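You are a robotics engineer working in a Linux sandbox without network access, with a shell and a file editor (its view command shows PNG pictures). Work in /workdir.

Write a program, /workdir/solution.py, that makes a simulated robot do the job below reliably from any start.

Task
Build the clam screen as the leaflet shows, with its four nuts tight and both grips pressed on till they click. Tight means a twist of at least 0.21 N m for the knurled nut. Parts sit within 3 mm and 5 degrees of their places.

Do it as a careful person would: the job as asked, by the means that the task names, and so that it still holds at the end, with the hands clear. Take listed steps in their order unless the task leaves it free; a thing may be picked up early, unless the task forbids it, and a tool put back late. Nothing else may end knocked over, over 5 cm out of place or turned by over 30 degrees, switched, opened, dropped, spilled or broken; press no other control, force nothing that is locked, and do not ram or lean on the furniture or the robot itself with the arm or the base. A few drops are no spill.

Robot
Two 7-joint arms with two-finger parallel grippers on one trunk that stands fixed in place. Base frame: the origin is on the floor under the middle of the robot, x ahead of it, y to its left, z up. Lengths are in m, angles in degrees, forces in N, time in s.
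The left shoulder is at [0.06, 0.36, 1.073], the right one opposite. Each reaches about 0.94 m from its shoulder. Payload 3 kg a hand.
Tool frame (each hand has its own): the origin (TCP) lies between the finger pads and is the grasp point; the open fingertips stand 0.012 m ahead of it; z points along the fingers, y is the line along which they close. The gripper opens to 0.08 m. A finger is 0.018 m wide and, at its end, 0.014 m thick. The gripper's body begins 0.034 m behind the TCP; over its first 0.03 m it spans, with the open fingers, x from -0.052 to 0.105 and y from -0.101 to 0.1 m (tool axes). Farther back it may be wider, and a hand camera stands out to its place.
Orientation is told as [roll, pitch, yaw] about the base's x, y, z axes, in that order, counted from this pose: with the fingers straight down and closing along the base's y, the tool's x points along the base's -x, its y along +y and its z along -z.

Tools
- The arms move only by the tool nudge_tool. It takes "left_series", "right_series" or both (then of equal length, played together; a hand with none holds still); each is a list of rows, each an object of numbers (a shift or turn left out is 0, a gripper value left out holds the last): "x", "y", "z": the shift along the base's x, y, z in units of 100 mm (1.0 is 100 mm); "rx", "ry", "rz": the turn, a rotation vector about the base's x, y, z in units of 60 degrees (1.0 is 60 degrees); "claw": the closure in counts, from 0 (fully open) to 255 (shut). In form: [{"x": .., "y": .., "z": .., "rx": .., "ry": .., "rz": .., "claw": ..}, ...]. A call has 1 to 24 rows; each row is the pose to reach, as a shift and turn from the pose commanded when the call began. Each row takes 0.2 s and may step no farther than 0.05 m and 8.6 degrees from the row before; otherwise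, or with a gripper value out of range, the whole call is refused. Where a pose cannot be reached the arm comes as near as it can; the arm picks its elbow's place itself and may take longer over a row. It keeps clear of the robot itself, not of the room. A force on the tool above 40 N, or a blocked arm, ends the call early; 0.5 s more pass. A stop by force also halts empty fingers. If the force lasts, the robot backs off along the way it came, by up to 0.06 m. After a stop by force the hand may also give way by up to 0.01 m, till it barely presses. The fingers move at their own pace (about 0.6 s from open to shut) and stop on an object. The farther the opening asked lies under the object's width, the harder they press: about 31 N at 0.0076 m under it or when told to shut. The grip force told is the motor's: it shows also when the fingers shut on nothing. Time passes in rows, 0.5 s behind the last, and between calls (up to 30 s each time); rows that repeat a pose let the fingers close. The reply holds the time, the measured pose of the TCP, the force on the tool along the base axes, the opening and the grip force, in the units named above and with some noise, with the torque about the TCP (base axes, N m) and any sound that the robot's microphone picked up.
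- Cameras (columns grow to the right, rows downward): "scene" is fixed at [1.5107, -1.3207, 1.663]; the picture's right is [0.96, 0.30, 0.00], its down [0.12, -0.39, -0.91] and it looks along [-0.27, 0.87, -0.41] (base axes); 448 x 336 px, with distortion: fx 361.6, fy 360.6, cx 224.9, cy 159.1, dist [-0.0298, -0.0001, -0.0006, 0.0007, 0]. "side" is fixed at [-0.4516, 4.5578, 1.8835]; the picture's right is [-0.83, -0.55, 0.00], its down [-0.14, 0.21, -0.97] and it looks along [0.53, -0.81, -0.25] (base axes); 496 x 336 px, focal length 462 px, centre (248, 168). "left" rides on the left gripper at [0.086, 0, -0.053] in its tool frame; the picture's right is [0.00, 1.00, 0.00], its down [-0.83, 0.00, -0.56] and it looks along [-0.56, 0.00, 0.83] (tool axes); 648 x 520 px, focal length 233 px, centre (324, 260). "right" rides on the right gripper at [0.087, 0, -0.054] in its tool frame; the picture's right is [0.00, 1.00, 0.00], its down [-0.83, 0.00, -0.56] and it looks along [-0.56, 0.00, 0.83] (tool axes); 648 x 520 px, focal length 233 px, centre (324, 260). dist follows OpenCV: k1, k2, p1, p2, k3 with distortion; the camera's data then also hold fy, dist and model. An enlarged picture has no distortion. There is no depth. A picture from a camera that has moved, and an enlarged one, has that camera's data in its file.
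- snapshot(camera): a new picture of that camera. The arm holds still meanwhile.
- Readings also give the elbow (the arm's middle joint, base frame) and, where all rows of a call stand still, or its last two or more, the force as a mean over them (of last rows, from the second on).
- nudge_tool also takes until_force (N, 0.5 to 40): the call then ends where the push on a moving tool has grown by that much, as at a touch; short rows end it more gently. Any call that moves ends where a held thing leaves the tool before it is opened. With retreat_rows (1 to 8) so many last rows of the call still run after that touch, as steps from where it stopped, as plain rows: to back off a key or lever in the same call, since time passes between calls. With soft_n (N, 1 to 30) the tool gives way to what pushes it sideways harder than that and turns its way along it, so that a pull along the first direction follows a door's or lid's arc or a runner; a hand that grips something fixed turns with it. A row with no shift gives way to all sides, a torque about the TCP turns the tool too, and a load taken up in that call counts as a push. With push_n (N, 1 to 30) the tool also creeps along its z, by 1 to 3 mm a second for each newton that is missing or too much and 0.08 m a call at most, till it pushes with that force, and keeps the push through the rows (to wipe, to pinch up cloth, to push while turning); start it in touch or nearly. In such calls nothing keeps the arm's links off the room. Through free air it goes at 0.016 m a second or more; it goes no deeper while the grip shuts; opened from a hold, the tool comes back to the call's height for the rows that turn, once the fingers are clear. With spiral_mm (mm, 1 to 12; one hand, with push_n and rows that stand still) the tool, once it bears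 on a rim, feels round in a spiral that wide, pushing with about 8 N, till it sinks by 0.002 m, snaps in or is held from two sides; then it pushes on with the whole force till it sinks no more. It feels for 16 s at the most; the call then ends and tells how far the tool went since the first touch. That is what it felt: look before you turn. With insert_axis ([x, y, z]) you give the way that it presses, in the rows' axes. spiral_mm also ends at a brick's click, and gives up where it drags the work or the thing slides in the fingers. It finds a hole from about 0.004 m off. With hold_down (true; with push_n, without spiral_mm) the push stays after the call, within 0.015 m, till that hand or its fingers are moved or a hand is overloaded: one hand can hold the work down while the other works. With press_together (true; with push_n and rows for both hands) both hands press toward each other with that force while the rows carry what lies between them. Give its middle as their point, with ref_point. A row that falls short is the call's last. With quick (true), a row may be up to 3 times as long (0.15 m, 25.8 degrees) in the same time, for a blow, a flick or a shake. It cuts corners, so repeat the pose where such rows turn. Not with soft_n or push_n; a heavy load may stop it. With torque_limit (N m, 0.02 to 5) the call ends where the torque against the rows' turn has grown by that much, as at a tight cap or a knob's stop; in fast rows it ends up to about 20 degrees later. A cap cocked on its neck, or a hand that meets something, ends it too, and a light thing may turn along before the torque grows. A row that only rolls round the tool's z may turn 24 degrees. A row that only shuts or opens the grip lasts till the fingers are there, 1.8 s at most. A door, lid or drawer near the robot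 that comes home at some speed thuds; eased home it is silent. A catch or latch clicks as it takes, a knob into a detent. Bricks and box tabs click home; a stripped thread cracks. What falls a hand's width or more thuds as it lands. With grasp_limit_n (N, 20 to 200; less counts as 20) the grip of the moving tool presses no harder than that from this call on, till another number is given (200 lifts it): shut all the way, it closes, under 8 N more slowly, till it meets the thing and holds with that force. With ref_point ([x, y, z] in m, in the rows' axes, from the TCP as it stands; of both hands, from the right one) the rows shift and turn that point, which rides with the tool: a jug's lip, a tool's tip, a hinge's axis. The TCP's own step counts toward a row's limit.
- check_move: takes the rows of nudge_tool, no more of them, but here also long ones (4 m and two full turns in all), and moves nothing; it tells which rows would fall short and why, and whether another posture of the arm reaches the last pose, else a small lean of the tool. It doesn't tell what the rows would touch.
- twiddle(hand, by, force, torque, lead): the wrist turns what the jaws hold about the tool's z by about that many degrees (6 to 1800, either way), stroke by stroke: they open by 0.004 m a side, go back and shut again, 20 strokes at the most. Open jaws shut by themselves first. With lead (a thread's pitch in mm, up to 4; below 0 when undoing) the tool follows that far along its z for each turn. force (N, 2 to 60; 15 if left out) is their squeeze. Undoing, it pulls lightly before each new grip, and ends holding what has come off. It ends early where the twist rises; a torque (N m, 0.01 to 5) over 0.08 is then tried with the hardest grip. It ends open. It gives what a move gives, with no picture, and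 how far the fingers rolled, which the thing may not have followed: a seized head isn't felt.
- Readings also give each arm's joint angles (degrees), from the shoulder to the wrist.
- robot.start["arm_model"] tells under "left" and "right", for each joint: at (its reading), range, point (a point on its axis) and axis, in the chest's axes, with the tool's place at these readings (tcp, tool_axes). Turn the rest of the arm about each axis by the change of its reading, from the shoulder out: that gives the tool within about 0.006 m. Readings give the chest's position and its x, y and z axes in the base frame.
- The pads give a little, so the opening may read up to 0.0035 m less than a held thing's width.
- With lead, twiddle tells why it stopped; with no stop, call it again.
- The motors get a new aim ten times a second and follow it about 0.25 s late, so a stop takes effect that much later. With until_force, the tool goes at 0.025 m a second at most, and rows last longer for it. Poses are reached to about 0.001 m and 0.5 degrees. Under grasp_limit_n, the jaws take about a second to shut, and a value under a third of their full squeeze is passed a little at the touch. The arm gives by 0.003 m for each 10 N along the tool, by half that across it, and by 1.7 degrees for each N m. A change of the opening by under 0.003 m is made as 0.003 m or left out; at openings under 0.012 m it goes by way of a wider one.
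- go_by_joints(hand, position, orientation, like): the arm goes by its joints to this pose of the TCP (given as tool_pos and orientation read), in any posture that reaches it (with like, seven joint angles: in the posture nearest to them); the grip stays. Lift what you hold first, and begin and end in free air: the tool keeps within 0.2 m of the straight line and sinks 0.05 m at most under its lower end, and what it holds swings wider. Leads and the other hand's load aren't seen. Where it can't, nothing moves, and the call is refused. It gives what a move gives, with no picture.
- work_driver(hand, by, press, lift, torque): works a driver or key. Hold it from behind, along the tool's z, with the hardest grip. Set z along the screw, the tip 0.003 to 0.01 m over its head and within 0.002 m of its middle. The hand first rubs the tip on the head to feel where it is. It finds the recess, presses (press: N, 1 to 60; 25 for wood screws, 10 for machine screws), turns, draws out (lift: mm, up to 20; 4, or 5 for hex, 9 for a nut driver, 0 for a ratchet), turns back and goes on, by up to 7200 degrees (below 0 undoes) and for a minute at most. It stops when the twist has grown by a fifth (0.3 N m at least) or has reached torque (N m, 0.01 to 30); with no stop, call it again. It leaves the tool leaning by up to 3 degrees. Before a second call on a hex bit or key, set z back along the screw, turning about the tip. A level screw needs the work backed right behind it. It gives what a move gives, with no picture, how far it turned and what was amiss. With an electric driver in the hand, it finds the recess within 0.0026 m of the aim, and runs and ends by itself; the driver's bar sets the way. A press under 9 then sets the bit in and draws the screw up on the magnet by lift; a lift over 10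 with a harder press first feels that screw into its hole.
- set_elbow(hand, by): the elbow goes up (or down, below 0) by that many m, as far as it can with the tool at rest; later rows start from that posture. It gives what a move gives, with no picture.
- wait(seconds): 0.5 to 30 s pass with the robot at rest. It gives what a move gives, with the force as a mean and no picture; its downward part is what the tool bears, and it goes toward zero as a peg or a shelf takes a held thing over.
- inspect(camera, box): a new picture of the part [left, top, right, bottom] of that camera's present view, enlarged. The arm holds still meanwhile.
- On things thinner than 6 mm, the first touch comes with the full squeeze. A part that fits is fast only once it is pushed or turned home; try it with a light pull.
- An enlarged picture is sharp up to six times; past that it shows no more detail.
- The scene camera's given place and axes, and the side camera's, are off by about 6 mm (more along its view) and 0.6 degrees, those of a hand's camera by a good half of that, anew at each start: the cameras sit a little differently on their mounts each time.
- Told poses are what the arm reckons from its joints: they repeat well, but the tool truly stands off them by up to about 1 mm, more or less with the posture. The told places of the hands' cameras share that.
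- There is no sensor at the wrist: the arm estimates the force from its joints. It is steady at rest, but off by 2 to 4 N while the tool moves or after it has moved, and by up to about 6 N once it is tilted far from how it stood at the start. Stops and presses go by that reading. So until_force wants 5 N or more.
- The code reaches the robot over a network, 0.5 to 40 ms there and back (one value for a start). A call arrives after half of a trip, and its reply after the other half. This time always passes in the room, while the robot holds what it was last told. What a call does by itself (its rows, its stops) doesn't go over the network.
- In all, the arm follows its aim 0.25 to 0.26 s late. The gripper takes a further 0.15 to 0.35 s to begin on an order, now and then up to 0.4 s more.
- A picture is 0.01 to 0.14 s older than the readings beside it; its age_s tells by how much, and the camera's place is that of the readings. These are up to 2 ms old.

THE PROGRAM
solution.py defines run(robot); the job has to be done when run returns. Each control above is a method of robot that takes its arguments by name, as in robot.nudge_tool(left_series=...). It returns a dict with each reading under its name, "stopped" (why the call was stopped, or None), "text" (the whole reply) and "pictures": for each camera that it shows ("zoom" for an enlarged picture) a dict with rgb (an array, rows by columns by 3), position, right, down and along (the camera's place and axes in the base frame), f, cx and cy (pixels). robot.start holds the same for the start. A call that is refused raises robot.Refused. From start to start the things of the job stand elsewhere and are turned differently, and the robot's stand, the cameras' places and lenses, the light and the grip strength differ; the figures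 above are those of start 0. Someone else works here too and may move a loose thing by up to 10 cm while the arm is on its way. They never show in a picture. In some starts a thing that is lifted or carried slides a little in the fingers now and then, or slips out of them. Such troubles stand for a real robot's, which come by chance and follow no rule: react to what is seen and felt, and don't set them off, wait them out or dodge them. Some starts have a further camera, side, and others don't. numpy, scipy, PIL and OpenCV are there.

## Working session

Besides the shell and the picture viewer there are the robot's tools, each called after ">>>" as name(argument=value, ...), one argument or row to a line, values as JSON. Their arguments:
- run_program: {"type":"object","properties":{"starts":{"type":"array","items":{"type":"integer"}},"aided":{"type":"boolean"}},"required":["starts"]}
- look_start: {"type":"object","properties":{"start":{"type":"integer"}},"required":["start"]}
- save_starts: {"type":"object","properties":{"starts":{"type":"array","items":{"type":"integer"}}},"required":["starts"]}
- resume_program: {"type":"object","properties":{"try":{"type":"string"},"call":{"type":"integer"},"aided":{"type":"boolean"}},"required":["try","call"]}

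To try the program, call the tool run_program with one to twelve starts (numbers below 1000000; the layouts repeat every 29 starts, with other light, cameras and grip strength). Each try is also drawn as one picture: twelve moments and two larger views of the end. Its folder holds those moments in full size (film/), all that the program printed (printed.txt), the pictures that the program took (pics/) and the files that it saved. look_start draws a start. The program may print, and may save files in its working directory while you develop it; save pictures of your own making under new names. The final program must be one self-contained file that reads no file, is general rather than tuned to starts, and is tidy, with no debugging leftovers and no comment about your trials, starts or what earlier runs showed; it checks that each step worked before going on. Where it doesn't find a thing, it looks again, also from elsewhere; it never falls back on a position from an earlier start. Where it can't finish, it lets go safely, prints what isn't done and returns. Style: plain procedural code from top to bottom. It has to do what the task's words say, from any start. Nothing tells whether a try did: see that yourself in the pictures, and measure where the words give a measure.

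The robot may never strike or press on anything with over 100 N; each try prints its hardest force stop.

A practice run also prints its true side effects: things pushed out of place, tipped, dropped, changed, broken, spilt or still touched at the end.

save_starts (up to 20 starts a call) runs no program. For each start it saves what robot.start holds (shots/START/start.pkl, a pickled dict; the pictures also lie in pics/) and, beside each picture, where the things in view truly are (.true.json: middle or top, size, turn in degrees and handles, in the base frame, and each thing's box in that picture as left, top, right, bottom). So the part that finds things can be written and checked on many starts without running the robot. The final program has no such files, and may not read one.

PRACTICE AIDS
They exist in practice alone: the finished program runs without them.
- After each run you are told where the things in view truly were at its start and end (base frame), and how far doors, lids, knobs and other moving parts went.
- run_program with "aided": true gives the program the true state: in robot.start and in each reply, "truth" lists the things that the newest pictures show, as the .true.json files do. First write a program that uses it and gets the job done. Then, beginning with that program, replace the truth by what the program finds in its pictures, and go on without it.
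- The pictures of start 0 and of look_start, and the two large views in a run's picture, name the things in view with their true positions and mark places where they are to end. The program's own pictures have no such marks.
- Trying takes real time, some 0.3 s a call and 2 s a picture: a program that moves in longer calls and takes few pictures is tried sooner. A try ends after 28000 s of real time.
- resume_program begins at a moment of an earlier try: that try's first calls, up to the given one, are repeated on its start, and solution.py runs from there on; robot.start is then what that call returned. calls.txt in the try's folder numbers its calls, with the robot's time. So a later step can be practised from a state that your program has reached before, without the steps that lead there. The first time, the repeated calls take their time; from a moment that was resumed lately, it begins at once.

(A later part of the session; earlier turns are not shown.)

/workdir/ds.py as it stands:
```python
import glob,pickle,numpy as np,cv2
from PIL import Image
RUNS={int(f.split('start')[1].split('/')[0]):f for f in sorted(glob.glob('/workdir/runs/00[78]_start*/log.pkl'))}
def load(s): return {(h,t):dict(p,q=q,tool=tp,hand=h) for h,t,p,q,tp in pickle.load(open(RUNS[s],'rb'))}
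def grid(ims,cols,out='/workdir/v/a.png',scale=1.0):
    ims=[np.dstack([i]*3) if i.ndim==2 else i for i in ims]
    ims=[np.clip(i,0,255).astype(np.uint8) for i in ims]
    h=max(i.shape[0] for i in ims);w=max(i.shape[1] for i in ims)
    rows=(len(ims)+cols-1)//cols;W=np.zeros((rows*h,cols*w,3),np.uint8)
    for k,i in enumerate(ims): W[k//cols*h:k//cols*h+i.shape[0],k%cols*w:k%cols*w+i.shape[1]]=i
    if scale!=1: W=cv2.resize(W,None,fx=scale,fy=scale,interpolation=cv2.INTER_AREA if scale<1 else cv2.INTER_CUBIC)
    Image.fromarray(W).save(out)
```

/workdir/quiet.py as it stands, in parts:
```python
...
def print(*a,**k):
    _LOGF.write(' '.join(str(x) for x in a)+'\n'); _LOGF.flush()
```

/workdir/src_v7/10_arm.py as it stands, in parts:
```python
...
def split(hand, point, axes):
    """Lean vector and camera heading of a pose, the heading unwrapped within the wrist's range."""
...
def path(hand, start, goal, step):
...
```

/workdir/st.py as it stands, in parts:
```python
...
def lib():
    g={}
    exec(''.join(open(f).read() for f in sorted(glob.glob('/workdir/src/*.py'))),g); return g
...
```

>>> run_program(
  starts=[581,585,587,591,593,595,597,598,600,601,602,603],
)

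```text
start 581: the program ran to its end; ended at 715 s after 352 calls; force stops 0; side effects: none; picture: runs/035_start581/film.png
truly, at the start (base frame, m): screen frame middle [0.854, -0.04, 0.749], turned -83.0 degrees; notched strip middle [0.806, 0.174, 0.74], turned -1.0 degrees; clamp strip middle [0.807, 0.228, 0.736], turned -1.0 degrees; notched strip middle [0.808, 0.282, 0.74], turned -1.0 degrees; clamp strip middle [0.835, 0.38, 0.732], turned -20.0 degrees; screen bar middle [0.632, -0.388, 0.738], turned 3.0 degrees; screen bar middle [0.675, -0.385, 0.738], turned 3.0 degrees; screen bar middle [0.718, -0.383, 0.738], turned 3.0 degrees; screen bar middle [0.761, -0.38, 0.738], turned 3.0 degrees; screen bar middle [0.804, -0.378, 0.738], turned 3.0 degrees; screen bar middle [0.846, -0.375, 0.738], turned 3.0 degrees; screen bar middle [0.891, -0.373, 0.738], turned -177.0 degrees; hand grip middle [0.607, 0.135, 0.732], turned -70.0 degrees; hand grip middle [0.686, -0.182, 0.732], turned 87.0 degrees; knurled nut middle [0.696, -0.053, 0.729], turned -97.0 degrees; knurled nut middle [0.623, -0.204, 0.729], turned -129.0 degrees
truly, at the end (base frame, m): screen frame middle [0.676, -0.01, 0.749], turned -88.0 degrees; notched strip middle [0.59, -0.012, 0.748], turned 92.0 degrees; clamp strip middle [0.807, 0.228, 0.736], turned -1.0 degrees; notched strip middle [0.76, -0.007, 0.748], turned -88.0 degrees; clamp strip middle [0.835, 0.38, 0.732], turned -20.0 degrees; screen bar middle [0.591, -0.387, 0.738], turned 4.0 degrees; screen bar middle [0.678, -0.109, 0.752], turned -88.0 degrees; screen bar middle [0.677, -0.075, 0.752], turned 92.0 degrees; screen bar middle [0.676, -0.043, 0.752], turned 92.0 degrees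; screen bar middle [0.675, -0.01, 0.752], turned 92.0 degrees; screen bar middle [0.674, 0.023, 0.752], turned -88.0 degrees; screen bar middle [0.673, 0.056, 0.752], turned -88.0 degrees; hand grip middle [0.757, 0.488, 0.732], turned -70.0 degrees; hand grip middle [0.756, -0.544, 0.732], turned -96.0 degrees; knurled nut middle [0.619, -0.267, 0.729], turned 2.0 degrees; knurled nut middle [0.623, -0.204, 0.729], turned -129.0 degrees
Looking again: the hands cannot get at a bar
Looking again: a bar is not in sight
Looking again: a bar is not in sight
Looking again: a bar is not in sight
Looking again: the hands cannot get at a bar
Looking again: a bar is not in sight
Not in place or not fast: bar, clamp strip, clamp strip, nut, nut, nut, nut, grip, grip.

start 585: the program ran to its end; ended at 1781 s after 670 calls; force stops 0; side effects: none; picture: runs/035_start585/film.png
truly, at the start (base frame, m): screen frame middle [0.805, -0.002, 0.749], turned 90.0 degrees; notched strip middle [0.796, 0.207, 0.737], turned 10.0 degrees; clamp strip middle [0.738, 0.286, 0.736], turned -1.0 degrees; notched strip middle [0.739, 0.34, 0.74], turned -1.0 degrees; clamp strip middle [0.739, 0.454, 0.731], turned 158.0 degrees; screen bar middle [0.643, -0.365, 0.738], turned 5.0 degrees; screen bar middle [0.686, -0.361, 0.738], turned 5.0 degrees; screen bar middle [0.729, -0.358, 0.738], turned 5.0 degrees; screen bar middle [0.772, -0.354, 0.738], turned 5.0 degrees; screen bar middle [0.815, -0.35, 0.738], turned 5.0 degrees; screen bar middle [0.858, -0.346, 0.738], turned 5.0 degrees; screen bar middle [0.902, -0.343, 0.738], turned -175.0 degrees; hand grip middle [0.548, 0.201, 0.732], turned -117.0 degrees; hand grip middle [0.585, 0.064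, 0.732], turned 29.0 degrees; knurled nut middle [0.613, 0.125, 0.729], turned 77.0 degrees; knurled nut middle [0.636, -0.026, 0.729], turned -98.0 degrees
truly, at the end (base frame, m): screen frame middle [0.65, -0.011, 0.749], turned 89.0 degrees; notched strip middle [0.564, -0.009, 0.748], turned 89.0 degrees; clamp strip middle [0.734, -0.012, 0.76], turned -91.0 degrees; notched strip middle [0.735, -0.011, 0.748], turned -91.0 degrees; clamp strip middle [0.564, -0.009, 0.76], turned 89.0 degrees; screen bar middle [0.648, -0.076, 0.752], turned -91.0 degrees; screen bar middle [0.647, -0.109, 0.752], turned -91.0 degrees; screen bar middle [0.648, -0.043, 0.752], turned -91.0 degrees; screen bar middle [0.649, -0.01, 0.752], turned 89.0 degrees; screen bar middle [0.649, 0.023, 0.752], turned -91.0 degrees; screen bar middle [0.651, 0.056, 0.752], turned -91.0 degrees; screen bar middle [0.651, 0.089, 0.752], turned -91.0 degrees; hand grip middle [0.651, 0.127, 0.77], turned 90.0 degrees; hand grip middle [0.648, -0.149, 0.77], turned 51.0 degrees; knurled nut middle [0.736, 0.123, 0.774], turned 46.0 degrees; knurled nut middle [0.563, -0.145, 0.774], turned -113.0 degrees
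Looking again: stopped in row 6 (right hand): the held thing left the tool
The screen is built.

start 587: the program ran to its end; ended at 1955 s after 757 calls; force stops 1, the hardest at 40 N; side effects: none; picture: runs/035_start587/film.png
truly, at the start (base frame, m): screen frame middle [0.794, -0.082, 0.749], turned -89.0 degrees; notched strip middle [0.784, 0.09, 0.731], turned -178.0 degrees; clamp strip middle [0.766, 0.182, 0.736], turned 1.0 degrees; notched strip middle [0.765, 0.236, 0.74], turned 1.0 degrees; clamp strip middle [0.726, 0.368, 0.727], turned -37.0 degrees; screen bar middle [0.613, -0.426, 0.738], turned 13.0 degrees; screen bar middle [0.654, -0.416, 0.738], turned 13.0 degrees; screen bar middle [0.696, -0.406, 0.738], turned 13.0 degrees; screen bar middle [0.738, -0.396, 0.738], turned 13.0 degrees; screen bar middle [0.78, -0.386, 0.738], turned 13.0 degrees; screen bar middle [0.822, -0.376, 0.738], turned 13.0 degrees; screen bar middle [0.865, -0.366, 0.738], turned -167.0 degrees; hand grip middle [0.585, 0.038, 0.732], turned -10.0 degrees; hand grip middle [0.573, -0.148, 0.732], turned -17.0 degrees; knurled nut middle [0.577, -0.051, 0.729], turned -70.0 degrees; knurled nut middle [0.597, -0.265, 0.729], turned -54.0 degrees
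truly, at the end (base frame, m): screen frame middle [0.624, -0.09, 0.749], turned -89.0 degrees; notched strip middle [0.71, -0.089, 0.748], turned -89.0 degrees; clamp strip middle [0.539, -0.092, 0.76], turned -89.0 degrees; notched strip middle [0.54, -0.092, 0.748], turned -89.0 degrees; clamp strip middle [0.709, -0.088, 0.76], turned -89.0 degrees; screen bar middle [0.627, -0.189, 0.752], turned -89.0 degrees; screen bar middle [0.626, -0.156, 0.752], turned -89.0 degrees; screen bar middle [0.626, -0.123, 0.752], turned -89.0 degrees; screen bar middle [0.625, -0.09, 0.752], turned -89.0 degrees; screen bar middle [0.624, -0.057, 0.752], turned 91.0 degrees; screen bar middle [0.624, -0.024, 0.752], turned 91.0 degrees; screen bar middle [0.623, 0.009, 0.752], turned -89.0 degrees; hand grip middle [0.627, -0.228, 0.77], turned 58.0 degrees; hand grip middle [0.621, 0.048, 0.77], turned -100.0 degrees; knurled nut middle [0.536, 0.043, 0.774], turned -121.0 degrees; knurled nut middle [0.542, -0.227, 0.774], turned -9.0 degrees
Looking again: the fingers do not hold the nut
Looking again: stopped in row 4 (right hand): the held thing left the tool
Looking again: stopped in row 5 (right hand): the held thing left the tool
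The screen is built.

start 591: the program ran to its end; ended at 1787 s after 674 calls; force stops 0; side effects: none; picture: runs/035_start591/film.png
truly, at the start (base frame, m): screen frame middle [0.8, -0.117, 0.749], turned -88.0 degrees; notched strip middle [0.739, 0.088, 0.74], turned -4.0 degrees; clamp strip middle [0.742, 0.142, 0.736], turned -4.0 degrees; notched strip middle [0.746, 0.196, 0.74], turned -4.0 degrees; clamp strip middle [0.769, 0.321, 0.731], turned -33.0 degrees; screen bar middle [0.604, -0.472, 0.738], turned -1.0 degrees; screen bar middle [0.647, -0.472, 0.738], turned -1.0 degrees; screen bar middle [0.69, -0.473, 0.738], turned -1.0 degrees; screen bar middle [0.733, -0.473, 0.738], turned -1.0 degrees; screen bar middle [0.776, -0.474, 0.738], turned -1.0 degrees; screen bar middle [0.819, -0.474, 0.738], turned -1.0 degrees; screen bar middle [0.864, -0.474, 0.738], turned 179.0 degrees; hand grip middle [0.557, 0.012, 0.732], turned -45.0 degrees; hand grip middle [0.676, -0.311, 0.732], turned 2.0 degrees; knurled nut middle [0.614, -0.196, 0.729], turned 118.0 degrees; knurled nut middle [0.607, -0.12, 0.729], turned -53.0 degrees
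truly, at the end (base frame, m): screen frame middle [0.619, -0.089, 0.749], turned -90.0 degrees; notched strip middle [0.534, -0.089, 0.748], turned 90.0 degrees; clamp strip middle [0.533, -0.089, 0.76], turned 90.0 degrees; notched strip middle [0.704, -0.089, 0.748], turned -90.0 degrees; clamp strip middle [0.704, -0.089, 0.76], turned -90.0 degrees; screen bar middle [0.62, -0.155, 0.752], turned -90.0 degrees; screen bar middle [0.62, -0.188, 0.752], turned -90.0 degrees; screen bar middle [0.619, -0.122, 0.752], turned -90.0 degrees; screen bar middle [0.619, -0.089, 0.752], turned -90.0 degrees; screen bar middle [0.619, -0.056, 0.752], turned -90.0 degrees; screen bar middle [0.618, -0.023, 0.752], turned -90.0 degrees; screen bar middle [0.619, 0.009, 0.752], turned -90.0 degrees; hand grip middle [0.618, 0.049, 0.77], turned 87.0 degrees; hand grip middle [0.619, -0.227, 0.77], turned -89.0 degrees; knurled nut middle [0.704, -0.224, 0.774], turned 92.0 degrees; knurled nut middle [0.703, 0.046, 0.774], turned -26.0 degrees
Looking again: the fingers do not hold the nut
The screen is built.

start 593: the program ran to its end; ended at 1734 s after 661 calls; force stops 0; side effects: none; picture: runs/035_start593/film.png
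truly, at the start (base frame, m): screen frame middle [0.785, 0.006, 0.749], turned -86.0 degrees; notched strip middle [0.779, 0.227, 0.74], turned -5.0 degrees; clamp strip middle [0.784, 0.281, 0.736], turned -5.0 degrees; notched strip middle [0.788, 0.335, 0.74], turned -5.0 degrees; clamp strip middle [0.774, 0.422, 0.731], turned 168.0 degrees; screen bar middle [0.592, -0.3, 0.738], turned -15.0 degrees; screen bar middle [0.633, -0.311, 0.738], turned -15.0 degrees; screen bar middle [0.675, -0.322, 0.738], turned -15.0 degrees; screen bar middle [0.716, -0.334, 0.738], turned -15.0 degrees; screen bar middle [0.758, -0.345, 0.738], turned -15.0 degrees; screen bar middle [0.799, -0.356, 0.738], turned -15.0 degrees; screen bar middle [0.842, -0.368, 0.738], turned 165.0 degrees; hand grip middle [0.569, -0.016, 0.732], turned -174.0 degrees; hand grip middle [0.633, -0.147, 0.732], turned -121.0 degrees; knurled nut middle [0.643, -0.002, 0.729], turned 130.0 degrees; knurled nut middle [0.569, -0.071, 0.729], turned 52.0 degrees
truly, at the end (base frame, m): screen frame middle [0.663, 0.011, 0.749], turned -87.0 degrees; notched strip middle [0.578, 0.006, 0.748], turned 93.0 degrees; clamp strip middle [0.748, 0.015, 0.76], turned -87.0 degrees; notched strip middle [0.749, 0.016, 0.748], turned -87.0 degrees; clamp strip middle [0.578, 0.006, 0.76], turned -87.0 degrees; screen bar middle [0.668, -0.088, 0.752], turned -87.0 degrees; screen bar middle [0.667, -0.055, 0.752], turned 93.0 degrees; screen bar middle [0.664, -0.022, 0.752], turned -87.0 degrees; screen bar middle [0.664, 0.011, 0.752], turned 93.0 degrees; screen bar middle [0.662, 0.044, 0.752], turned 93.0 degrees; screen bar middle [0.659, 0.077, 0.752], turned -87.0 degrees; screen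 bar middle [0.659, 0.11, 0.752], turned -87.0 degrees; hand grip middle [0.656, 0.149, 0.77], turned 103.0 degrees; hand grip middle [0.671, -0.127, 0.77], turned -75.0 degrees; knurled nut middle [0.572, 0.141, 0.774], turned -91.0 degrees; knurled nut middle [0.586, -0.128, 0.774], turned 146.0 degrees
The screen is built.

start 595: the program ran to its end; ended at 1800 s after 681 calls; force stops 0; side effects: none; picture: runs/035_start595/film.png
truly, at the start (base frame, m): screen frame middle [0.784, 0.042, 0.749], turned -90.0 degrees; notched strip middle [0.766, 0.28, 0.74], turned -5.0 degrees; clamp strip middle [0.771, 0.334, 0.736], turned -5.0 degrees; notched strip middle [0.775, 0.388, 0.74], turned -5.0 degrees; clamp strip middle [0.851, 0.487, 0.727], turned 10.0 degrees; screen bar middle [0.639, -0.246, 0.738], turned -21.0 degrees; screen bar middle [0.679, -0.261, 0.738], turned -21.0 degrees; screen bar middle [0.719, -0.277, 0.738], turned -21.0 degrees; screen bar middle [0.759, -0.293, 0.738], turned -21.0 degrees; screen bar middle [0.799, -0.308, 0.738], turned -21.0 degrees; screen bar middle [0.839, -0.324, 0.738], turned -21.0 degrees; screen bar middle [0.881, -0.34, 0.738], turned 159.0 degrees; hand grip middle [0.584, 0.139, 0.732], turned 94.0 degrees; hand grip middle [0.555, -0.11, 0.732], turned 120.0 degrees; knurled nut middle [0.526, 0.189, 0.729], turned 79.0 degrees; knurled nut middle [0.601, -0.012, 0.729], turned 79.0 degrees
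truly, at the end (base frame, m): screen frame middle [0.66, 0.027, 0.749], turned -89.0 degrees; notched strip middle [0.745, 0.029, 0.748], turned -89.0 degrees; clamp strip middle [0.745, 0.029, 0.76], turned -89.0 degrees; notched strip middle [0.575, 0.025, 0.748], turned -89.0 degrees; clamp strip middle [0.576, 0.025, 0.76], turned -89.0 degrees; screen bar middle [0.662, -0.072, 0.752], turned -89.0 degrees; screen bar middle [0.661, -0.039, 0.752], turned -89.0 degrees; screen bar middle [0.662, -0.006, 0.752], turned -89.0 degrees; screen bar middle [0.66, 0.027, 0.752], turned -89.0 degrees; screen bar middle [0.659, 0.06, 0.752], turned -89.0 degrees; screen bar middle [0.658, 0.126, 0.752], turned -89.0 degrees; screen bar middle [0.659, 0.093, 0.752], turned -89.0 degrees; hand grip middle [0.657, 0.165, 0.77], turned 80.0 degrees; hand grip middle [0.663, -0.11, 0.77], turned -100.0 degrees; knurled nut middle [0.742, 0.164, 0.774], turned 172.0 degrees; knurled nut middle [0.578, -0.109, 0.774], turned -127.0 degrees
Looking again: stopped in row 5 (left hand): the held thing left the tool
Looking again: the fingers do not get round the clamp strip
The screen is built.

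start 597: the program ran to its end; ended at 1945 s after 664 calls; force stops 0; side effects: none; picture: runs/035_start597/film.png
truly, at the start (base frame, m): screen frame middle [0.792, -0.122, 0.749], turned -69.0 degrees; notched strip middle [0.764, 0.136, 0.74], turned 0.0 degrees; clamp strip middle [0.764, 0.19, 0.736], turned 0.0 degrees; notched strip middle [0.764, 0.244, 0.74], turned 0.0 degrees; clamp strip middle [0.762, 0.339, 0.731], turned -14.0 degrees; screen bar middle [0.608, -0.45, 0.738], turned 7.0 degrees; screen bar middle [0.65, -0.444, 0.738], turned 7.0 degrees; screen bar middle [0.693, -0.439, 0.738], turned 7.0 degrees; screen bar middle [0.736, -0.433, 0.738], turned 7.0 degrees; screen bar middle [0.778, -0.428, 0.738], turned 7.0 degrees; screen bar middle [0.821, -0.422, 0.738], turned 7.0 degrees; screen bar middle [0.865, -0.417, 0.738], turned -173.0 degrees; hand grip middle [0.751, 0.081, 0.732], turned 174.0 degrees; hand grip middle [0.526, -0.344, 0.732], turned -14.0 degrees; knurled nut middle [0.588, 0.01, 0.729], turned -44.0 degrees; knurled nut middle [0.604, -0.202, 0.729], turned 38.0 degrees
truly, at the end (base frame, m): screen frame middle [0.63, -0.062, 0.749], turned -92.0 degrees; notched strip middle [0.545, -0.059, 0.748], turned 89.0 degrees; clamp strip middle [0.546, -0.06, 0.76], turned -92.0 degrees; notched strip middle [0.715, -0.064, 0.748], turned -92.0 degrees; clamp strip middle [0.715, -0.064, 0.76], turned -92.0 degrees; screen bar middle [0.627, -0.16, 0.752], turned -92.0 degrees; screen bar middle [0.628, -0.127, 0.752], turned -92.0 degrees; screen bar middle [0.629, -0.094, 0.752], turned -92.0 degrees; screen bar middle [0.63, -0.061, 0.752], turned -92.0 degrees; screen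 bar middle [0.631, -0.028, 0.752], turned -92.0 degrees; screen bar middle [0.632, 0.004, 0.752], turned 89.0 degrees; screen bar middle [0.633, 0.037, 0.752], turned -92.0 degrees; hand grip middle [0.634, 0.076, 0.77], turned 97.0 degrees; hand grip middle [0.627, -0.2, 0.77], turned -91.0 degrees; knurled nut middle [0.549, 0.075, 0.774], turned 140.0 degrees; knurled nut middle [0.542, -0.195, 0.774], turned 12.0 degrees
Looking again: the fingers do not hold the nut
The screen is built.

start 598: the program ran to its end; ended at 1787 s after 679 calls; force stops 0; side effects: none; picture: runs/035_start598/film.png
truly, at the start (base frame, m): screen frame middle [0.794, -0.07, 0.749], turned -100.0 degrees; notched strip middle [0.714, 0.17, 0.74], turned 3.0 degrees; clamp strip middle [0.712, 0.224, 0.736], turned 3.0 degrees; notched strip middle [0.727, 0.404, 0.728], turned 3.0 degrees; clamp strip middle [0.707, 0.332, 0.736], turned 3.0 degrees; screen bar middle [0.566, -0.381, 0.738], turned -1.0 degrees; screen bar middle [0.609, -0.382, 0.738], turned -1.0 degrees; screen bar middle [0.652, -0.382, 0.738], turned -1.0 degrees; screen bar middle [0.695, -0.383, 0.738], turned -1.0 degrees; screen bar middle [0.738, -0.384, 0.738], turned -1.0 degrees; screen bar middle [0.781, -0.384, 0.738], turned -1.0 degrees; screen bar middle [0.825, -0.385, 0.738], turned 179.0 degrees; hand grip middle [0.625, -0.227, 0.732], turned -176.0 degrees; hand grip middle [0.544, -0.027, 0.732], turned 162.0 degrees; knurled nut middle [0.581, 0.042, 0.729], turned 75.0 degrees; knurled nut middle [0.608, -0.128, 0.729], turned -102.0 degrees
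truly, at the end (base frame, m): screen frame middle [0.639, -0.03, 0.749], turned -90.0 degrees; notched strip middle [0.554, -0.029, 0.748], turned -91.0 degrees; clamp strip middle [0.554, -0.029, 0.76], turned -91.0 degrees; notched strip middle [0.724, -0.03, 0.748], turned -91.0 degrees; clamp strip middle [0.724, -0.03, 0.76], turned -91.0 degrees; screen bar middle [0.639, -0.062, 0.752], turned -90.0 degrees; screen bar middle [0.638, -0.128, 0.752], turned -90.0 degrees; screen bar middle [0.639, -0.096, 0.752], turned -90.0 degrees; screen bar middle [0.639, -0.029, 0.752], turned -90.0 degrees; screen bar middle [0.639, 0.003, 0.752], turned -90.0 degrees; screen bar middle [0.64, 0.036, 0.752], turned -90.0 degrees; screen bar middle [0.64, 0.069, 0.752], turned 90.0 degrees; hand grip middle [0.638, -0.168, 0.77], turned -87.0 degrees; hand grip middle [0.64, 0.108, 0.77], turned 135.0 degrees; knurled nut middle [0.725, 0.105, 0.774], turned 126.0 degrees; knurled nut middle [0.553, -0.164, 0.774], turned 87.0 degrees
Looking again: stopped in row 6 (left hand): the held thing left the tool
The screen is built.

start 600: the program ran to its end; ended at 1775 s after 680 calls; force stops 0; side effects: none; picture: runs/035_start600/film.png
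truly, at the start (base frame, m): screen frame middle [0.772, -0.068, 0.749], turned -89.0 degrees; notched strip middle [0.812, 0.165, 0.74], turned 5.0 degrees; clamp strip middle [0.807, 0.219, 0.736], turned 5.0 degrees; notched strip middle [0.802, 0.273, 0.74], turned 5.0 degrees; clamp strip middle [0.771, 0.384, 0.731], turned -26.0 degrees; screen bar middle [0.583, -0.473, 0.738], turned 7.0 degrees; screen bar middle [0.626, -0.468, 0.738], turned 7.0 degrees; screen bar middle [0.669, -0.463, 0.738], turned 7.0 degrees; screen bar middle [0.711, -0.457, 0.738], turned 7.0 degrees; screen bar middle [0.754, -0.452, 0.738], turned 7.0 degrees; screen bar middle [0.797, -0.447, 0.738], turned 7.0 degrees; screen bar middle [0.841, -0.441, 0.738], turned -173.0 degrees; hand grip middle [0.58, 0.162, 0.732], turned 25.0 degrees; hand grip middle [0.53, -0.257, 0.732], turned -19.0 degrees; knurled nut middle [0.603, -0.174, 0.729], turned -91.0 degrees; knurled nut middle [0.566, -0.025, 0.729], turned -16.0 degrees
truly, at the end (base frame, m): screen frame middle [0.63, -0.05, 0.749], turned -89.0 degrees; notched strip middle [0.545, -0.052, 0.748], turned -89.0 degrees; clamp strip middle [0.545, -0.051, 0.76], turned -89.0 degrees; notched strip middle [0.716, -0.05, 0.748], turned -89.0 degrees; clamp strip middle [0.716, -0.049, 0.76], turned -89.0 degrees; screen bar middle [0.63, 0.015, 0.752], turned -89.0 degrees; screen bar middle [0.633, -0.15, 0.752], turned -89.0 degrees; screen bar middle [0.632, -0.117, 0.752], turned -89.0 degrees; screen bar middle [0.631, -0.084, 0.752], turned -89.0 degrees; screen bar middle [0.631, -0.051, 0.752], turned 91.0 degrees; screen bar middle [0.629, -0.018, 0.752], turned 91.0 degrees; screen bar middle [0.628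, 0.048, 0.752], turned -89.0 degrees; hand grip middle [0.627, 0.087, 0.77], turned 77.0 degrees; hand grip middle [0.632, -0.188, 0.77], turned -100.0 degrees; knurled nut middle [0.547, -0.187, 0.774], turned 61.0 degrees; knurled nut middle [0.543, 0.083, 0.774], turned -136.0 degrees
Looking again: the fingers do not hold the nut
The screen is built.

start 601: the program ran to its end; ended at 1821 s after 693 calls; force stops 0; side effects: none; picture: runs/035_start601/film.png
truly, at the start (base frame, m): screen frame middle [0.77, -0.05, 0.749], turned -90.0 degrees; notched strip middle [0.762, 0.168, 0.74], turned -12.0 degrees; clamp strip middle [0.773, 0.221, 0.736], turned -12.0 degrees; notched strip middle [0.785, 0.274, 0.74], turned -12.0 degrees; clamp strip middle [0.684, 0.419, 0.724], turned 5.0 degrees; screen bar middle [0.637, -0.394, 0.738], turned 2.0 degrees; screen bar middle [0.68, -0.393, 0.738], turned 2.0 degrees; screen bar middle [0.723, -0.392, 0.738], turned 2.0 degrees; screen bar middle [0.766, -0.39, 0.738], turned 2.0 degrees; screen bar middle [0.809, -0.389, 0.738], turned 2.0 degrees; screen bar middle [0.852, -0.388, 0.738], turned 2.0 degrees; screen bar middle [0.896, -0.386, 0.738], turned -178.0 degrees; hand grip middle [0.584, 0.031, 0.732], turned 5.0 degrees; hand grip middle [0.827, -0.251, 0.732], turned -14.0 degrees; knurled nut middle [0.573, 0.194, 0.729], turned -178.0 degrees; knurled nut middle [0.552, 0.083, 0.729], turned -96.0 degrees
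truly, at the end (base frame, m): screen frame middle [0.641, -0.029, 0.749], turned -90.0 degrees; notched strip middle [0.557, -0.029, 0.748], turned 90.0 degrees; clamp strip middle [0.557, -0.03, 0.76], turned -90.0 degrees; notched strip middle [0.727, -0.029, 0.748], turned -90.0 degrees; clamp strip middle [0.727, -0.029, 0.76], turned -90.0 degrees; screen bar middle [0.643, -0.095, 0.752], turned -90.0 degrees; screen bar middle [0.642, -0.128, 0.752], turned -90.0 degrees; screen bar middle [0.642, -0.062, 0.752], turned -90.0 degrees; screen bar middle [0.642, -0.029, 0.752], turned -90.0 degrees; screen bar middle [0.643, 0.004, 0.752], turned -90.0 degrees; screen bar middle [0.641, 0.037, 0.752], turned -90.0 degrees; screen bar middle [0.641, 0.07, 0.752], turned -90.0 degrees; hand grip middle [0.641, 0.109, 0.77], turned 101.0 degrees; hand grip middle [0.641, -0.167, 0.77], turned -91.0 degrees; knurled nut middle [0.726, 0.106, 0.774], turned -80.0 degrees; knurled nut middle [0.556, 0.105, 0.774], turned -149.0 degrees
Looking again: the frame is not where it was seen
Looking again: stopped in row 4 (right hand): the held thing left the tool
The screen is built.

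start 602: the program ran to its end; ended at 1676 s after 628 calls; force stops 0; side effects: none; picture: runs/035_start602/film.png
truly, at the start (base frame, m): screen frame middle [0.795, -0.08, 0.749], turned -99.0 degrees; notched strip middle [0.73, 0.129, 0.74], turned 0.0 degrees; clamp strip middle [0.781, 0.187, 0.733], turned 175.0 degrees; notched strip middle [0.732, 0.342, 0.728], turned 176.0 degrees; clamp strip middle [0.789, 0.26, 0.733], turned -3.0 degrees; screen bar middle [0.619, -0.45, 0.738], turned 2.0 degrees; screen bar middle [0.662, -0.448, 0.738], turned 2.0 degrees; screen bar middle [0.705, -0.446, 0.738], turned 2.0 degrees; screen bar middle [0.748, -0.445, 0.738], turned 2.0 degrees; screen bar middle [0.791, -0.443, 0.738], turned 2.0 degrees; screen bar middle [0.834, -0.441, 0.738], turned 2.0 degrees; screen bar middle [0.878, -0.439, 0.738], turned -178.0 degrees; hand grip middle [0.621, 0.01, 0.732], turned -140.0 degrees; hand grip middle [0.688, -0.278, 0.732], turned 150.0 degrees; knurled nut middle [0.622, -0.052, 0.729], turned -117.0 degrees; knurled nut middle [0.586, -0.278, 0.729], turned -137.0 degrees
truly, at the end (base frame, m): screen frame middle [0.628, -0.061, 0.749], turned -88.0 degrees; notched strip middle [0.544, -0.064, 0.748], turned -88.0 degrees; clamp strip middle [0.714, -0.059, 0.76], turned 92.0 degrees; notched strip middle [0.714, -0.059, 0.748], turned 92.0 degrees; clamp strip middle [0.543, -0.064, 0.76], turned 92.0 degrees; screen bar middle [0.628, -0.029, 0.752], turned -88.0 degrees; screen bar middle [0.633, -0.16, 0.752], turned -88.0 degrees; screen bar middle [0.632, -0.128, 0.752], turned 92.0 degrees; screen bar middle [0.631, -0.095, 0.752], turned -88.0 degrees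; screen bar middle [0.63, -0.061, 0.752], turned 92.0 degrees; screen bar middle [0.627, 0.005, 0.752], turned -88.0 degrees; screen bar middle [0.626, 0.037, 0.752], turned 92.0 degrees; hand grip middle [0.633, -0.199, 0.77], turned 71.0 degrees; hand grip middle [0.624, 0.077, 0.77], turned -88.0 degrees; knurled nut middle [0.539, 0.071, 0.774], turned 14.0 degrees; knurled nut middle [0.717, -0.194, 0.774], turned 13.0 degrees
The screen is built.

start 603: the program ran to its end; ended at 1721 s after 659 calls; force stops 0; side effects: none; picture: runs/035_start603/film.png
truly, at the start (base frame, m): screen frame middle [0.806, -0.03, 0.749], turned -101.0 degrees; notched strip middle [0.746, 0.217, 0.74], turned -16.0 degrees; clamp strip middle [0.761, 0.269, 0.736], turned -16.0 degrees; notched strip middle [0.775, 0.321, 0.74], turned -16.0 degrees; clamp strip middle [0.748, 0.434, 0.727], turned 146.0 degrees; screen bar middle [0.631, -0.364, 0.738], turned -1.0 degrees; screen bar middle [0.674, -0.364, 0.738], turned -1.0 degrees; screen bar middle [0.717, -0.365, 0.738], turned -1.0 degrees; screen bar middle [0.76, -0.365, 0.738], turned -1.0 degrees; screen bar middle [0.803, -0.366, 0.738], turned -1.0 degrees; screen bar middle [0.846, -0.367, 0.738], turned -1.0 degrees; screen bar middle [0.891, -0.367, 0.738], turned 179.0 degrees; hand grip middle [0.629, 0.134, 0.732], turned -5.0 degrees; hand grip middle [0.603, 0.103, 0.732], turned 3.0 degrees; knurled nut middle [0.616, 0.048, 0.729], turned 22.0 degrees; knurled nut middle [0.613, -0.09, 0.729], turned 176.0 degrees
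truly, at the end (base frame, m): screen frame middle [0.651, 0.02, 0.749], turned -98.0 degrees; notched strip middle [0.736, 0.008, 0.748], turned -98.0 degrees; clamp strip middle [0.566, 0.033, 0.76], turned -98.0 degrees; notched strip middle [0.567, 0.032, 0.748], turned -98.0 degrees; clamp strip middle [0.735, 0.008, 0.76], turned 82.0 degrees; screen bar middle [0.647, -0.013, 0.752], turned 82.0 degrees; screen bar middle [0.637, -0.078, 0.752], turned -98.0 degrees; screen bar middle [0.642, -0.045, 0.752], turned -98.0 degrees; screen bar middle [0.652, 0.02, 0.752], turned 82.0 degrees; screen bar middle [0.656, 0.053, 0.752], turned -98.0 degrees; screen bar middle [0.66, 0.085, 0.752], turned -98.0 degrees; screen bar middle [0.665, 0.118, 0.752], turned -98.0 degrees; hand grip middle [0.671, 0.157, 0.77], turned 70.0 degrees; hand grip middle [0.631, -0.117, 0.77], turned 94.0 degrees; knurled nut middle [0.755, 0.141, 0.774], turned 23.0 degrees; knurled nut middle [0.586, 0.166, 0.774], turned 150.0 degrees
Looking again: the fingers do not hold the grip
The screen is built.
```

```bash
cd /workdir; ls runs/035_start581 runs/035_start581/pics | tail -32 | tr '\n' ' '; du -sh runs/035_start581; cat runs/035_start581/pics/$(ls runs/035_start581/pics | grep json | tail -1) | head -c 700
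```

```text
347_left.json 347_left.png 349_left.json 349_left.png 353_right.json 353_right.png 355_right.json 355_right.png 360_left.json 360_left.png 362_left.json 362_left.png 366_right.json 366_right.png 368_right.json 368_right.png 373_left.json 373_left.png 375_left.json 375_left.png 379_right.json 379_right.png 381_right.json 381_right.png 386_left.json 386_left.png 388_left.json 388_left.png 393_right.json 393_right.png 395_right.json 395_right.png 47M	runs/035_start581
{"position": [0.651, -0.311, 1.1334], "right": [0.0009, -1.0, 0.0005], "down": [-0.9943, -0.0009, 0.1067], "along": [-0.1067, -0.0005, -0.9943], "f": 233.0, "cx": 324.0, "cy": 260.0, "age_s": 0.028}
```

```bash
cd /workdir; python3 - <<'E'
import cv2,numpy as np
d='runs/035_start581/pics/'
ims=[cv2.imread(d+n+'_right.png') for n in ('353','355','366','368')]
cv2.imwrite('v/a.png',cv2.resize(np.vstack([np.hstack(ims[:2]),np.hstack(ims[2:])]),None,fx=0.8,fy=0.8,interpolation=cv2.INTER_AREA))
E
```

```text
(no output)
```

View /workdir/v/a.png

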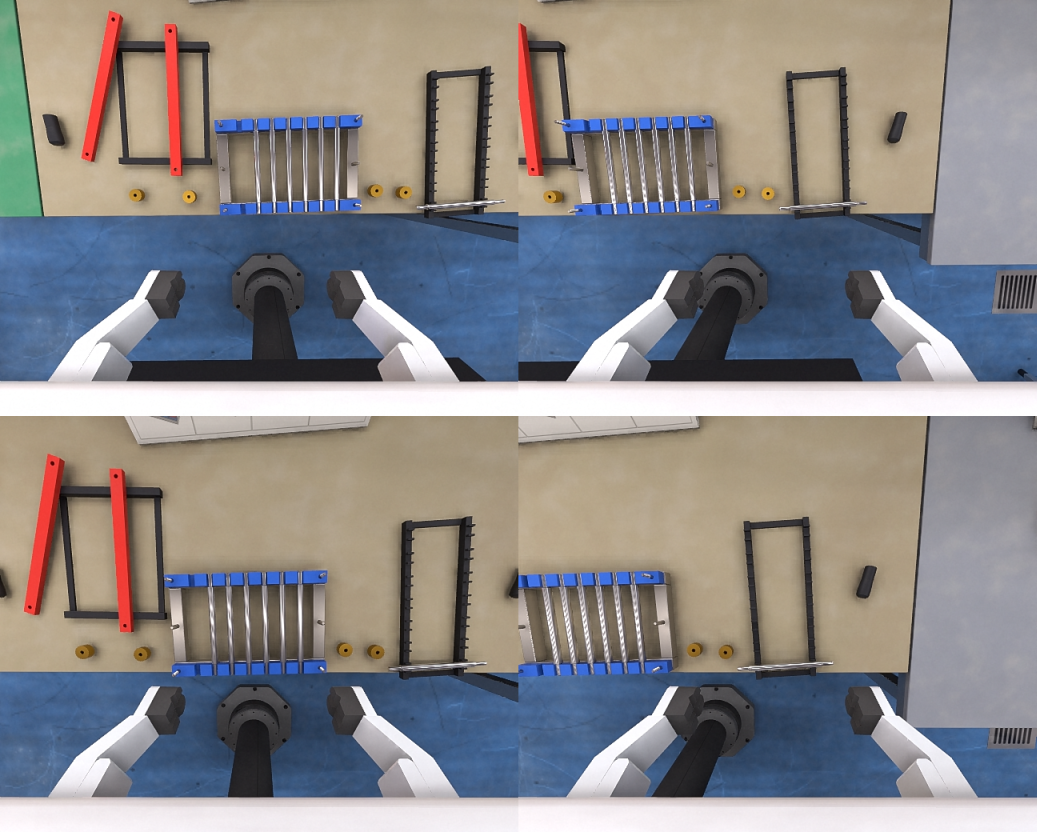

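```bash
cd /workdir; python3 - <<'E'
import cv2,numpy as np,glob,json
d='runs/035_start581/pics/'
fs=sorted(glob.glob(d+'*_right.png')); 
def top(f,c=(0.72,-0.38),half=0.2,res=0.001,z=0.738):
    j=json.load(open(f[:-3]+'json')); a=np.arange(half,-half,-res); b=np.arange(0.13,-0.13,-res); P=np.stack(np.broadcast_arrays(c[0]+a[:,None],c[1]+b[None,:],z),-1)-j['position']
    dd=P@np.array(j['along']); u=(P@np.array(j['right']))/dd*j['f']+j['cx']; v=(P@np.array(j['down']))/dd*j['f']+j['cy']
    im=cv2.remap(cv2.imread(f),u.astype('f'),v.astype('f'),1); cv2.putText(im,f[-13:-10],(3,14),0,0.5,(255,255,255),1); return im,j['position']
sel=[f for f in fs if json.load(open(f[:-3]+'json'))['position'][1]<-0.25]
print([f[-13:-10] for f in sel])
ims=[top(f)[0] for f in sel[:1]+sel[-22:-5:2]][:10]
while len(ims)%5: ims.append(ims[0]*0)
cv2.imwrite('v/a.png',cv2.resize(np.vstack([np.hstack(ims[i:i+5]) for i in range(0,len(ims),5)]),None,fx=0.8,fy=0.8,interpolation=cv2.INTER_AREA))
E
```

```text
['013', '020', '199', '201', '223', '225', '245', '247', '266', '268', '288', '290', '309', '311', '342', '355', '368', '381', '395']
```

View /workdir/v/a.png

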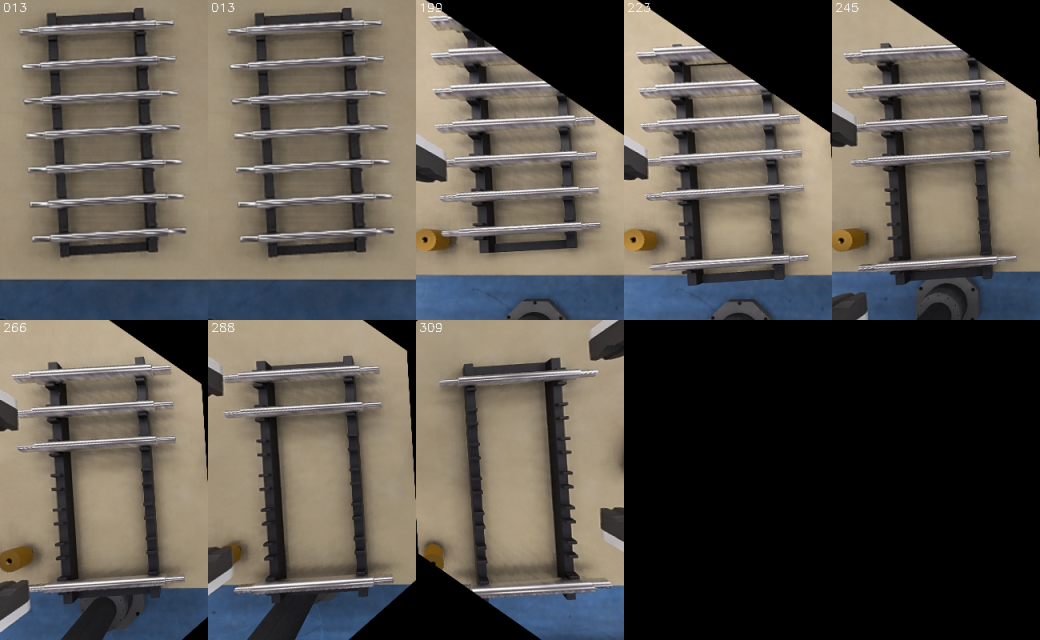

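```bash
cd /workdir; cat > off.py <<'E'
from st import *
import json
def load(run,names):
    g=lib(); S=g['S']; np.set_printoptions(precision=3,suppress=True,linewidth=200)
    g['note']=lambda *a:0; g['brief']=lambda p:''; g['errors']=lambda p:''
    S.update(robot=R,usual={},seats=g['make_seats'](),loose=[],tried=[],ground=np.full(g['GRID'].shape[:2],0.72))
    return g,S,[pic(g,run,n) for n in names]
def pic(g,run,n):
    f=glob.glob(f'/workdir/runs/{run}/pics/{n}_*.png')[0]; j=json.load(open(f[:-3]+'json'))
    ax=np.array([j['right'],j['down'],j['along']]).T; ta=ax@g['CAMERA'].T; eye=np.array(j['position'])
    return dict(rgb=cv2.imread(f)[...,::-1].copy(),f=j['f'],cx=j['cx'],cy=j['cy'],eye=eye,axes=ax,tool=(eye-ta@g['EYE'],ta),width=0.08,layers={},hand=f.split('_')[-1][:-4])
def names(run): return sorted({os.path.basename(f)[:-4] for f in glob.glob(f'/workdir/runs/{run}/pics/*.png')},key=lambda n:int(n.split('_')[0]))
E
python3 - <<'E'
from off import *
run='035_start581'; N=names(run); print(N[:12])
g,S,V=load(run,[n.split('_')[0] for n in N if not n.startswith('000')][:4])
for v in V[::2]: g['learn_table'](v)
S['top']=g['table_top'](V)
for b in g['find_loose'](V,'bar'): print(b['at'],'%.1f seen %.2f miss %.2f'%(g['heading'](b['axes'][:,0]),b['seen'],b['miss']))
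steel=g['chart'](V,0.738,'steel')
cv2.imwrite('v/a.png',np.vstack([(steel[::-1,::-1]*255).astype(np.uint8),((S['top']>0.025)[::-1,::-1]*255).astype(np.uint8)]))
E
```

```text
['000_side', '000_scene', '000_right', '000_left', '004_left', '006_left', '010_right', '013_right', '015_right', '018_right', '020_right', '023_right']
[ 0.669 -0.384  0.739] 93.1 seen 0.85 miss 1.25
[ 0.797 -0.376  0.739] 93.3 seen 0.67 miss 1.63
[ 0.84  -0.374  0.738] 93.0 seen 0.65 miss 1.59
[ 0.755 -0.379  0.738] 93.5 seen 0.71 miss 1.58
[ 0.712 -0.381  0.739] 93.3 seen 0.79 miss 1.37
[ 0.884 -0.371  0.738] 93.4 seen 0.67 miss 1.51
[ 0.626 -0.386  0.739] 93.3 seen 0.74 miss 1.37
```

View /workdir/v/a.png

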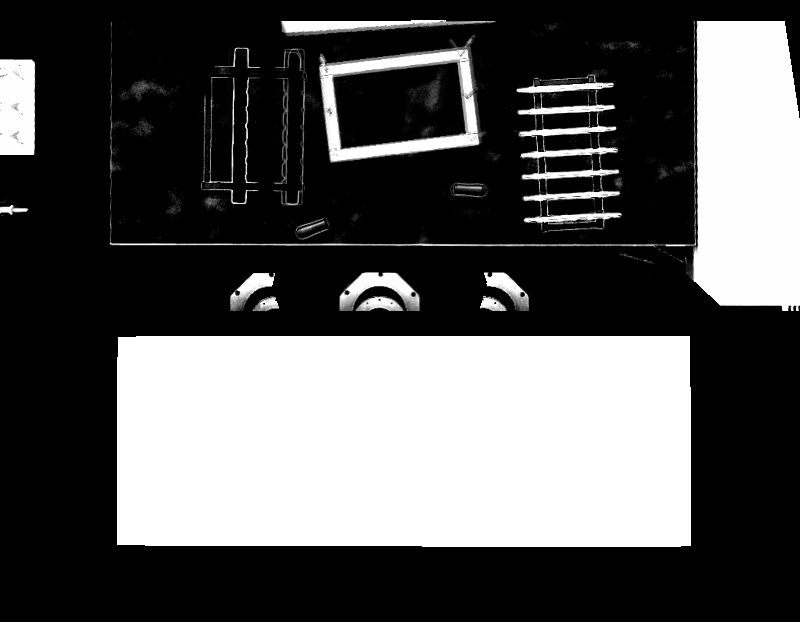

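```bash
cd /workdir; cat > t42.py <<'E'
from off import *
run='035_start581'; N=[n.split('_')[0] for n in names(run) if not n.startswith('000')]
g,S,V=load(run,N[:4])
for v in V[::2]: g['learn_table'](v)
S['top']=g['table_top'](V)
for s in S['seats'][:8]: s['filled']=True
for k in range(5):
    V=[pic(g,run,n) for n in N[len(N)-20+4*k:][:4]]
    S.pop('frame',None); S['frame']=g['find_frame'](V)
    print(N[len(N)-20+4*k],S['frame']['at'],g['heading'](S['frame']['axes'][:,0]))
    for b in g['find_loose'](V,'bar'): print('   ',b['at'],'%.1f seen %.2f miss %.2f'%(g['heading'](b['axes'][:,0]),b['seen'],b['miss']))
E
python3 t42.py
```

```text
334 [ 0.671 -0.011  0.735] 91.67893042374514
    [1.    0.128 0.738] 91.7 seen 0.00 miss 1.00
347 [ 0.671 -0.011  0.734] 91.61935460693618
    [ 0.59  -0.443  0.742] 93.5 seen 0.70 miss 1.29
360 [ 0.67  -0.011  0.734] 91.41475536514584
    [ 0.594 -0.392  0.76 ] 92.7 seen 0.83 miss 1.31
373 [ 0.67  -0.011  0.733] 91.51801353399725
386 [ 0.671 -0.011  0.734] 91.68303882235348
    [1.002 0.098 0.738] 91.7 seen 0.00 miss 1.00
    [ 0.588 -0.418  0.737] 93.4 seen 0.66 miss 1.59
```

```bash
cd /workdir; cat > tb.py <<'E'
import cv2,numpy as np,glob,json,sys,os
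def top(f,c,half=0.11,res=0.001,z=0.735):
    j=json.load(open(f[:-3]+'json')); a=np.arange(half,-half+1e-9,-res); P=np.stack(np.broadcast_arrays(c[0]+a[:,None],c[1]+a[None,:],z),-1)-j['position']
    dd=np.maximum(P@np.array(j['along']),1e-3); u=(P@np.array(j['right']))/dd*j['f']+j['cx']; v=(P@np.array(j['down']))/dd*j['f']+j['cy']
    im=cv2.remap(cv2.imread(f),u.astype('f'),v.astype('f'),1); cv2.putText(im,f.split('start')[1].split('/')[0]+' '+os.path.basename(f)[:5],(3,14),0,0.45,(255,255,255),1); return im
def cam(f): return json.load(open(f[:-3]+'json'))
def troubles(run):
    """for each 'wait' call: last picture before, and the four after"""
    calls=[l.split() for l in open(f'runs/{run}/calls.txt')]
    fs=sorted([f for f in glob.glob(f'runs/{run}/pics/*.png') if '/000_' not in f],key=lambda f:int(os.path.basename(f).split('_')[0]))
    snaps=[int(c[0]) for c in calls if c[-1]=='snapshot']; assert len(snaps)==len(fs),(len(snaps),len(fs))
    for c in calls:
        if c[-1]=='wait':
            k=np.searchsorted(snaps,int(c[0])); 
            if k+4<=len(fs): yield c,fs[k-1],fs[k:k+4]
if __name__=='__main__':
    ims=[]
    for a in sys.argv[1:]:
        run,idx=a.split(':')
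        for i,(c,b,after) in enumerate(troubles(run)):
            if str(i) not in idx: continue
            j=cam(b); ax=np.array([j['right'],j['down'],j['along']]).T; CAM=np.array([[0,-0.8267,-0.5627],[1,0,0],[0,-0.5627,0.8267]]); ta=ax@CAM.T
            p=np.array(j['position'])-ta@[0.0865,0,-0.0535]; print(run,c,p.round(3))
            near=min(after,key=lambda f:abs(cam(f)['position'][1]-p[1]))
            ims+=[top(b,p),top(near,p)]
    while len(ims)%4: ims.append(ims[0]*0)
    cv2.imwrite('v/a.png',np.vstack([np.hstack(ims[i:i+4]) for i in range(0,len(ims),4)]))
E
python3 tb.py 035_start587:0 035_start591:0 035_start597:0 035_start600:0 035_start603:0 035_start601:0
```

```text
035_start587 ['72', '144.4', 's', 'wait'] [ 0.641 -0.113  0.819]
035_start591 ['87', '184.4', 's', 'wait'] [ 0.615 -0.195  0.819]
035_start597 ['406', '891.7', 's', 'wait'] [ 0.576 -0.578  0.82 ]
035_start600 ['85', '175.0', 's', 'wait'] [ 0.602 -0.174  0.82 ]
035_start603 ['58', '118.1', 's', 'wait'] [0.603 0.103 0.821]
035_start601 ['296', '524.1', 's', 'wait'] [0.725 0.022 0.809]
```

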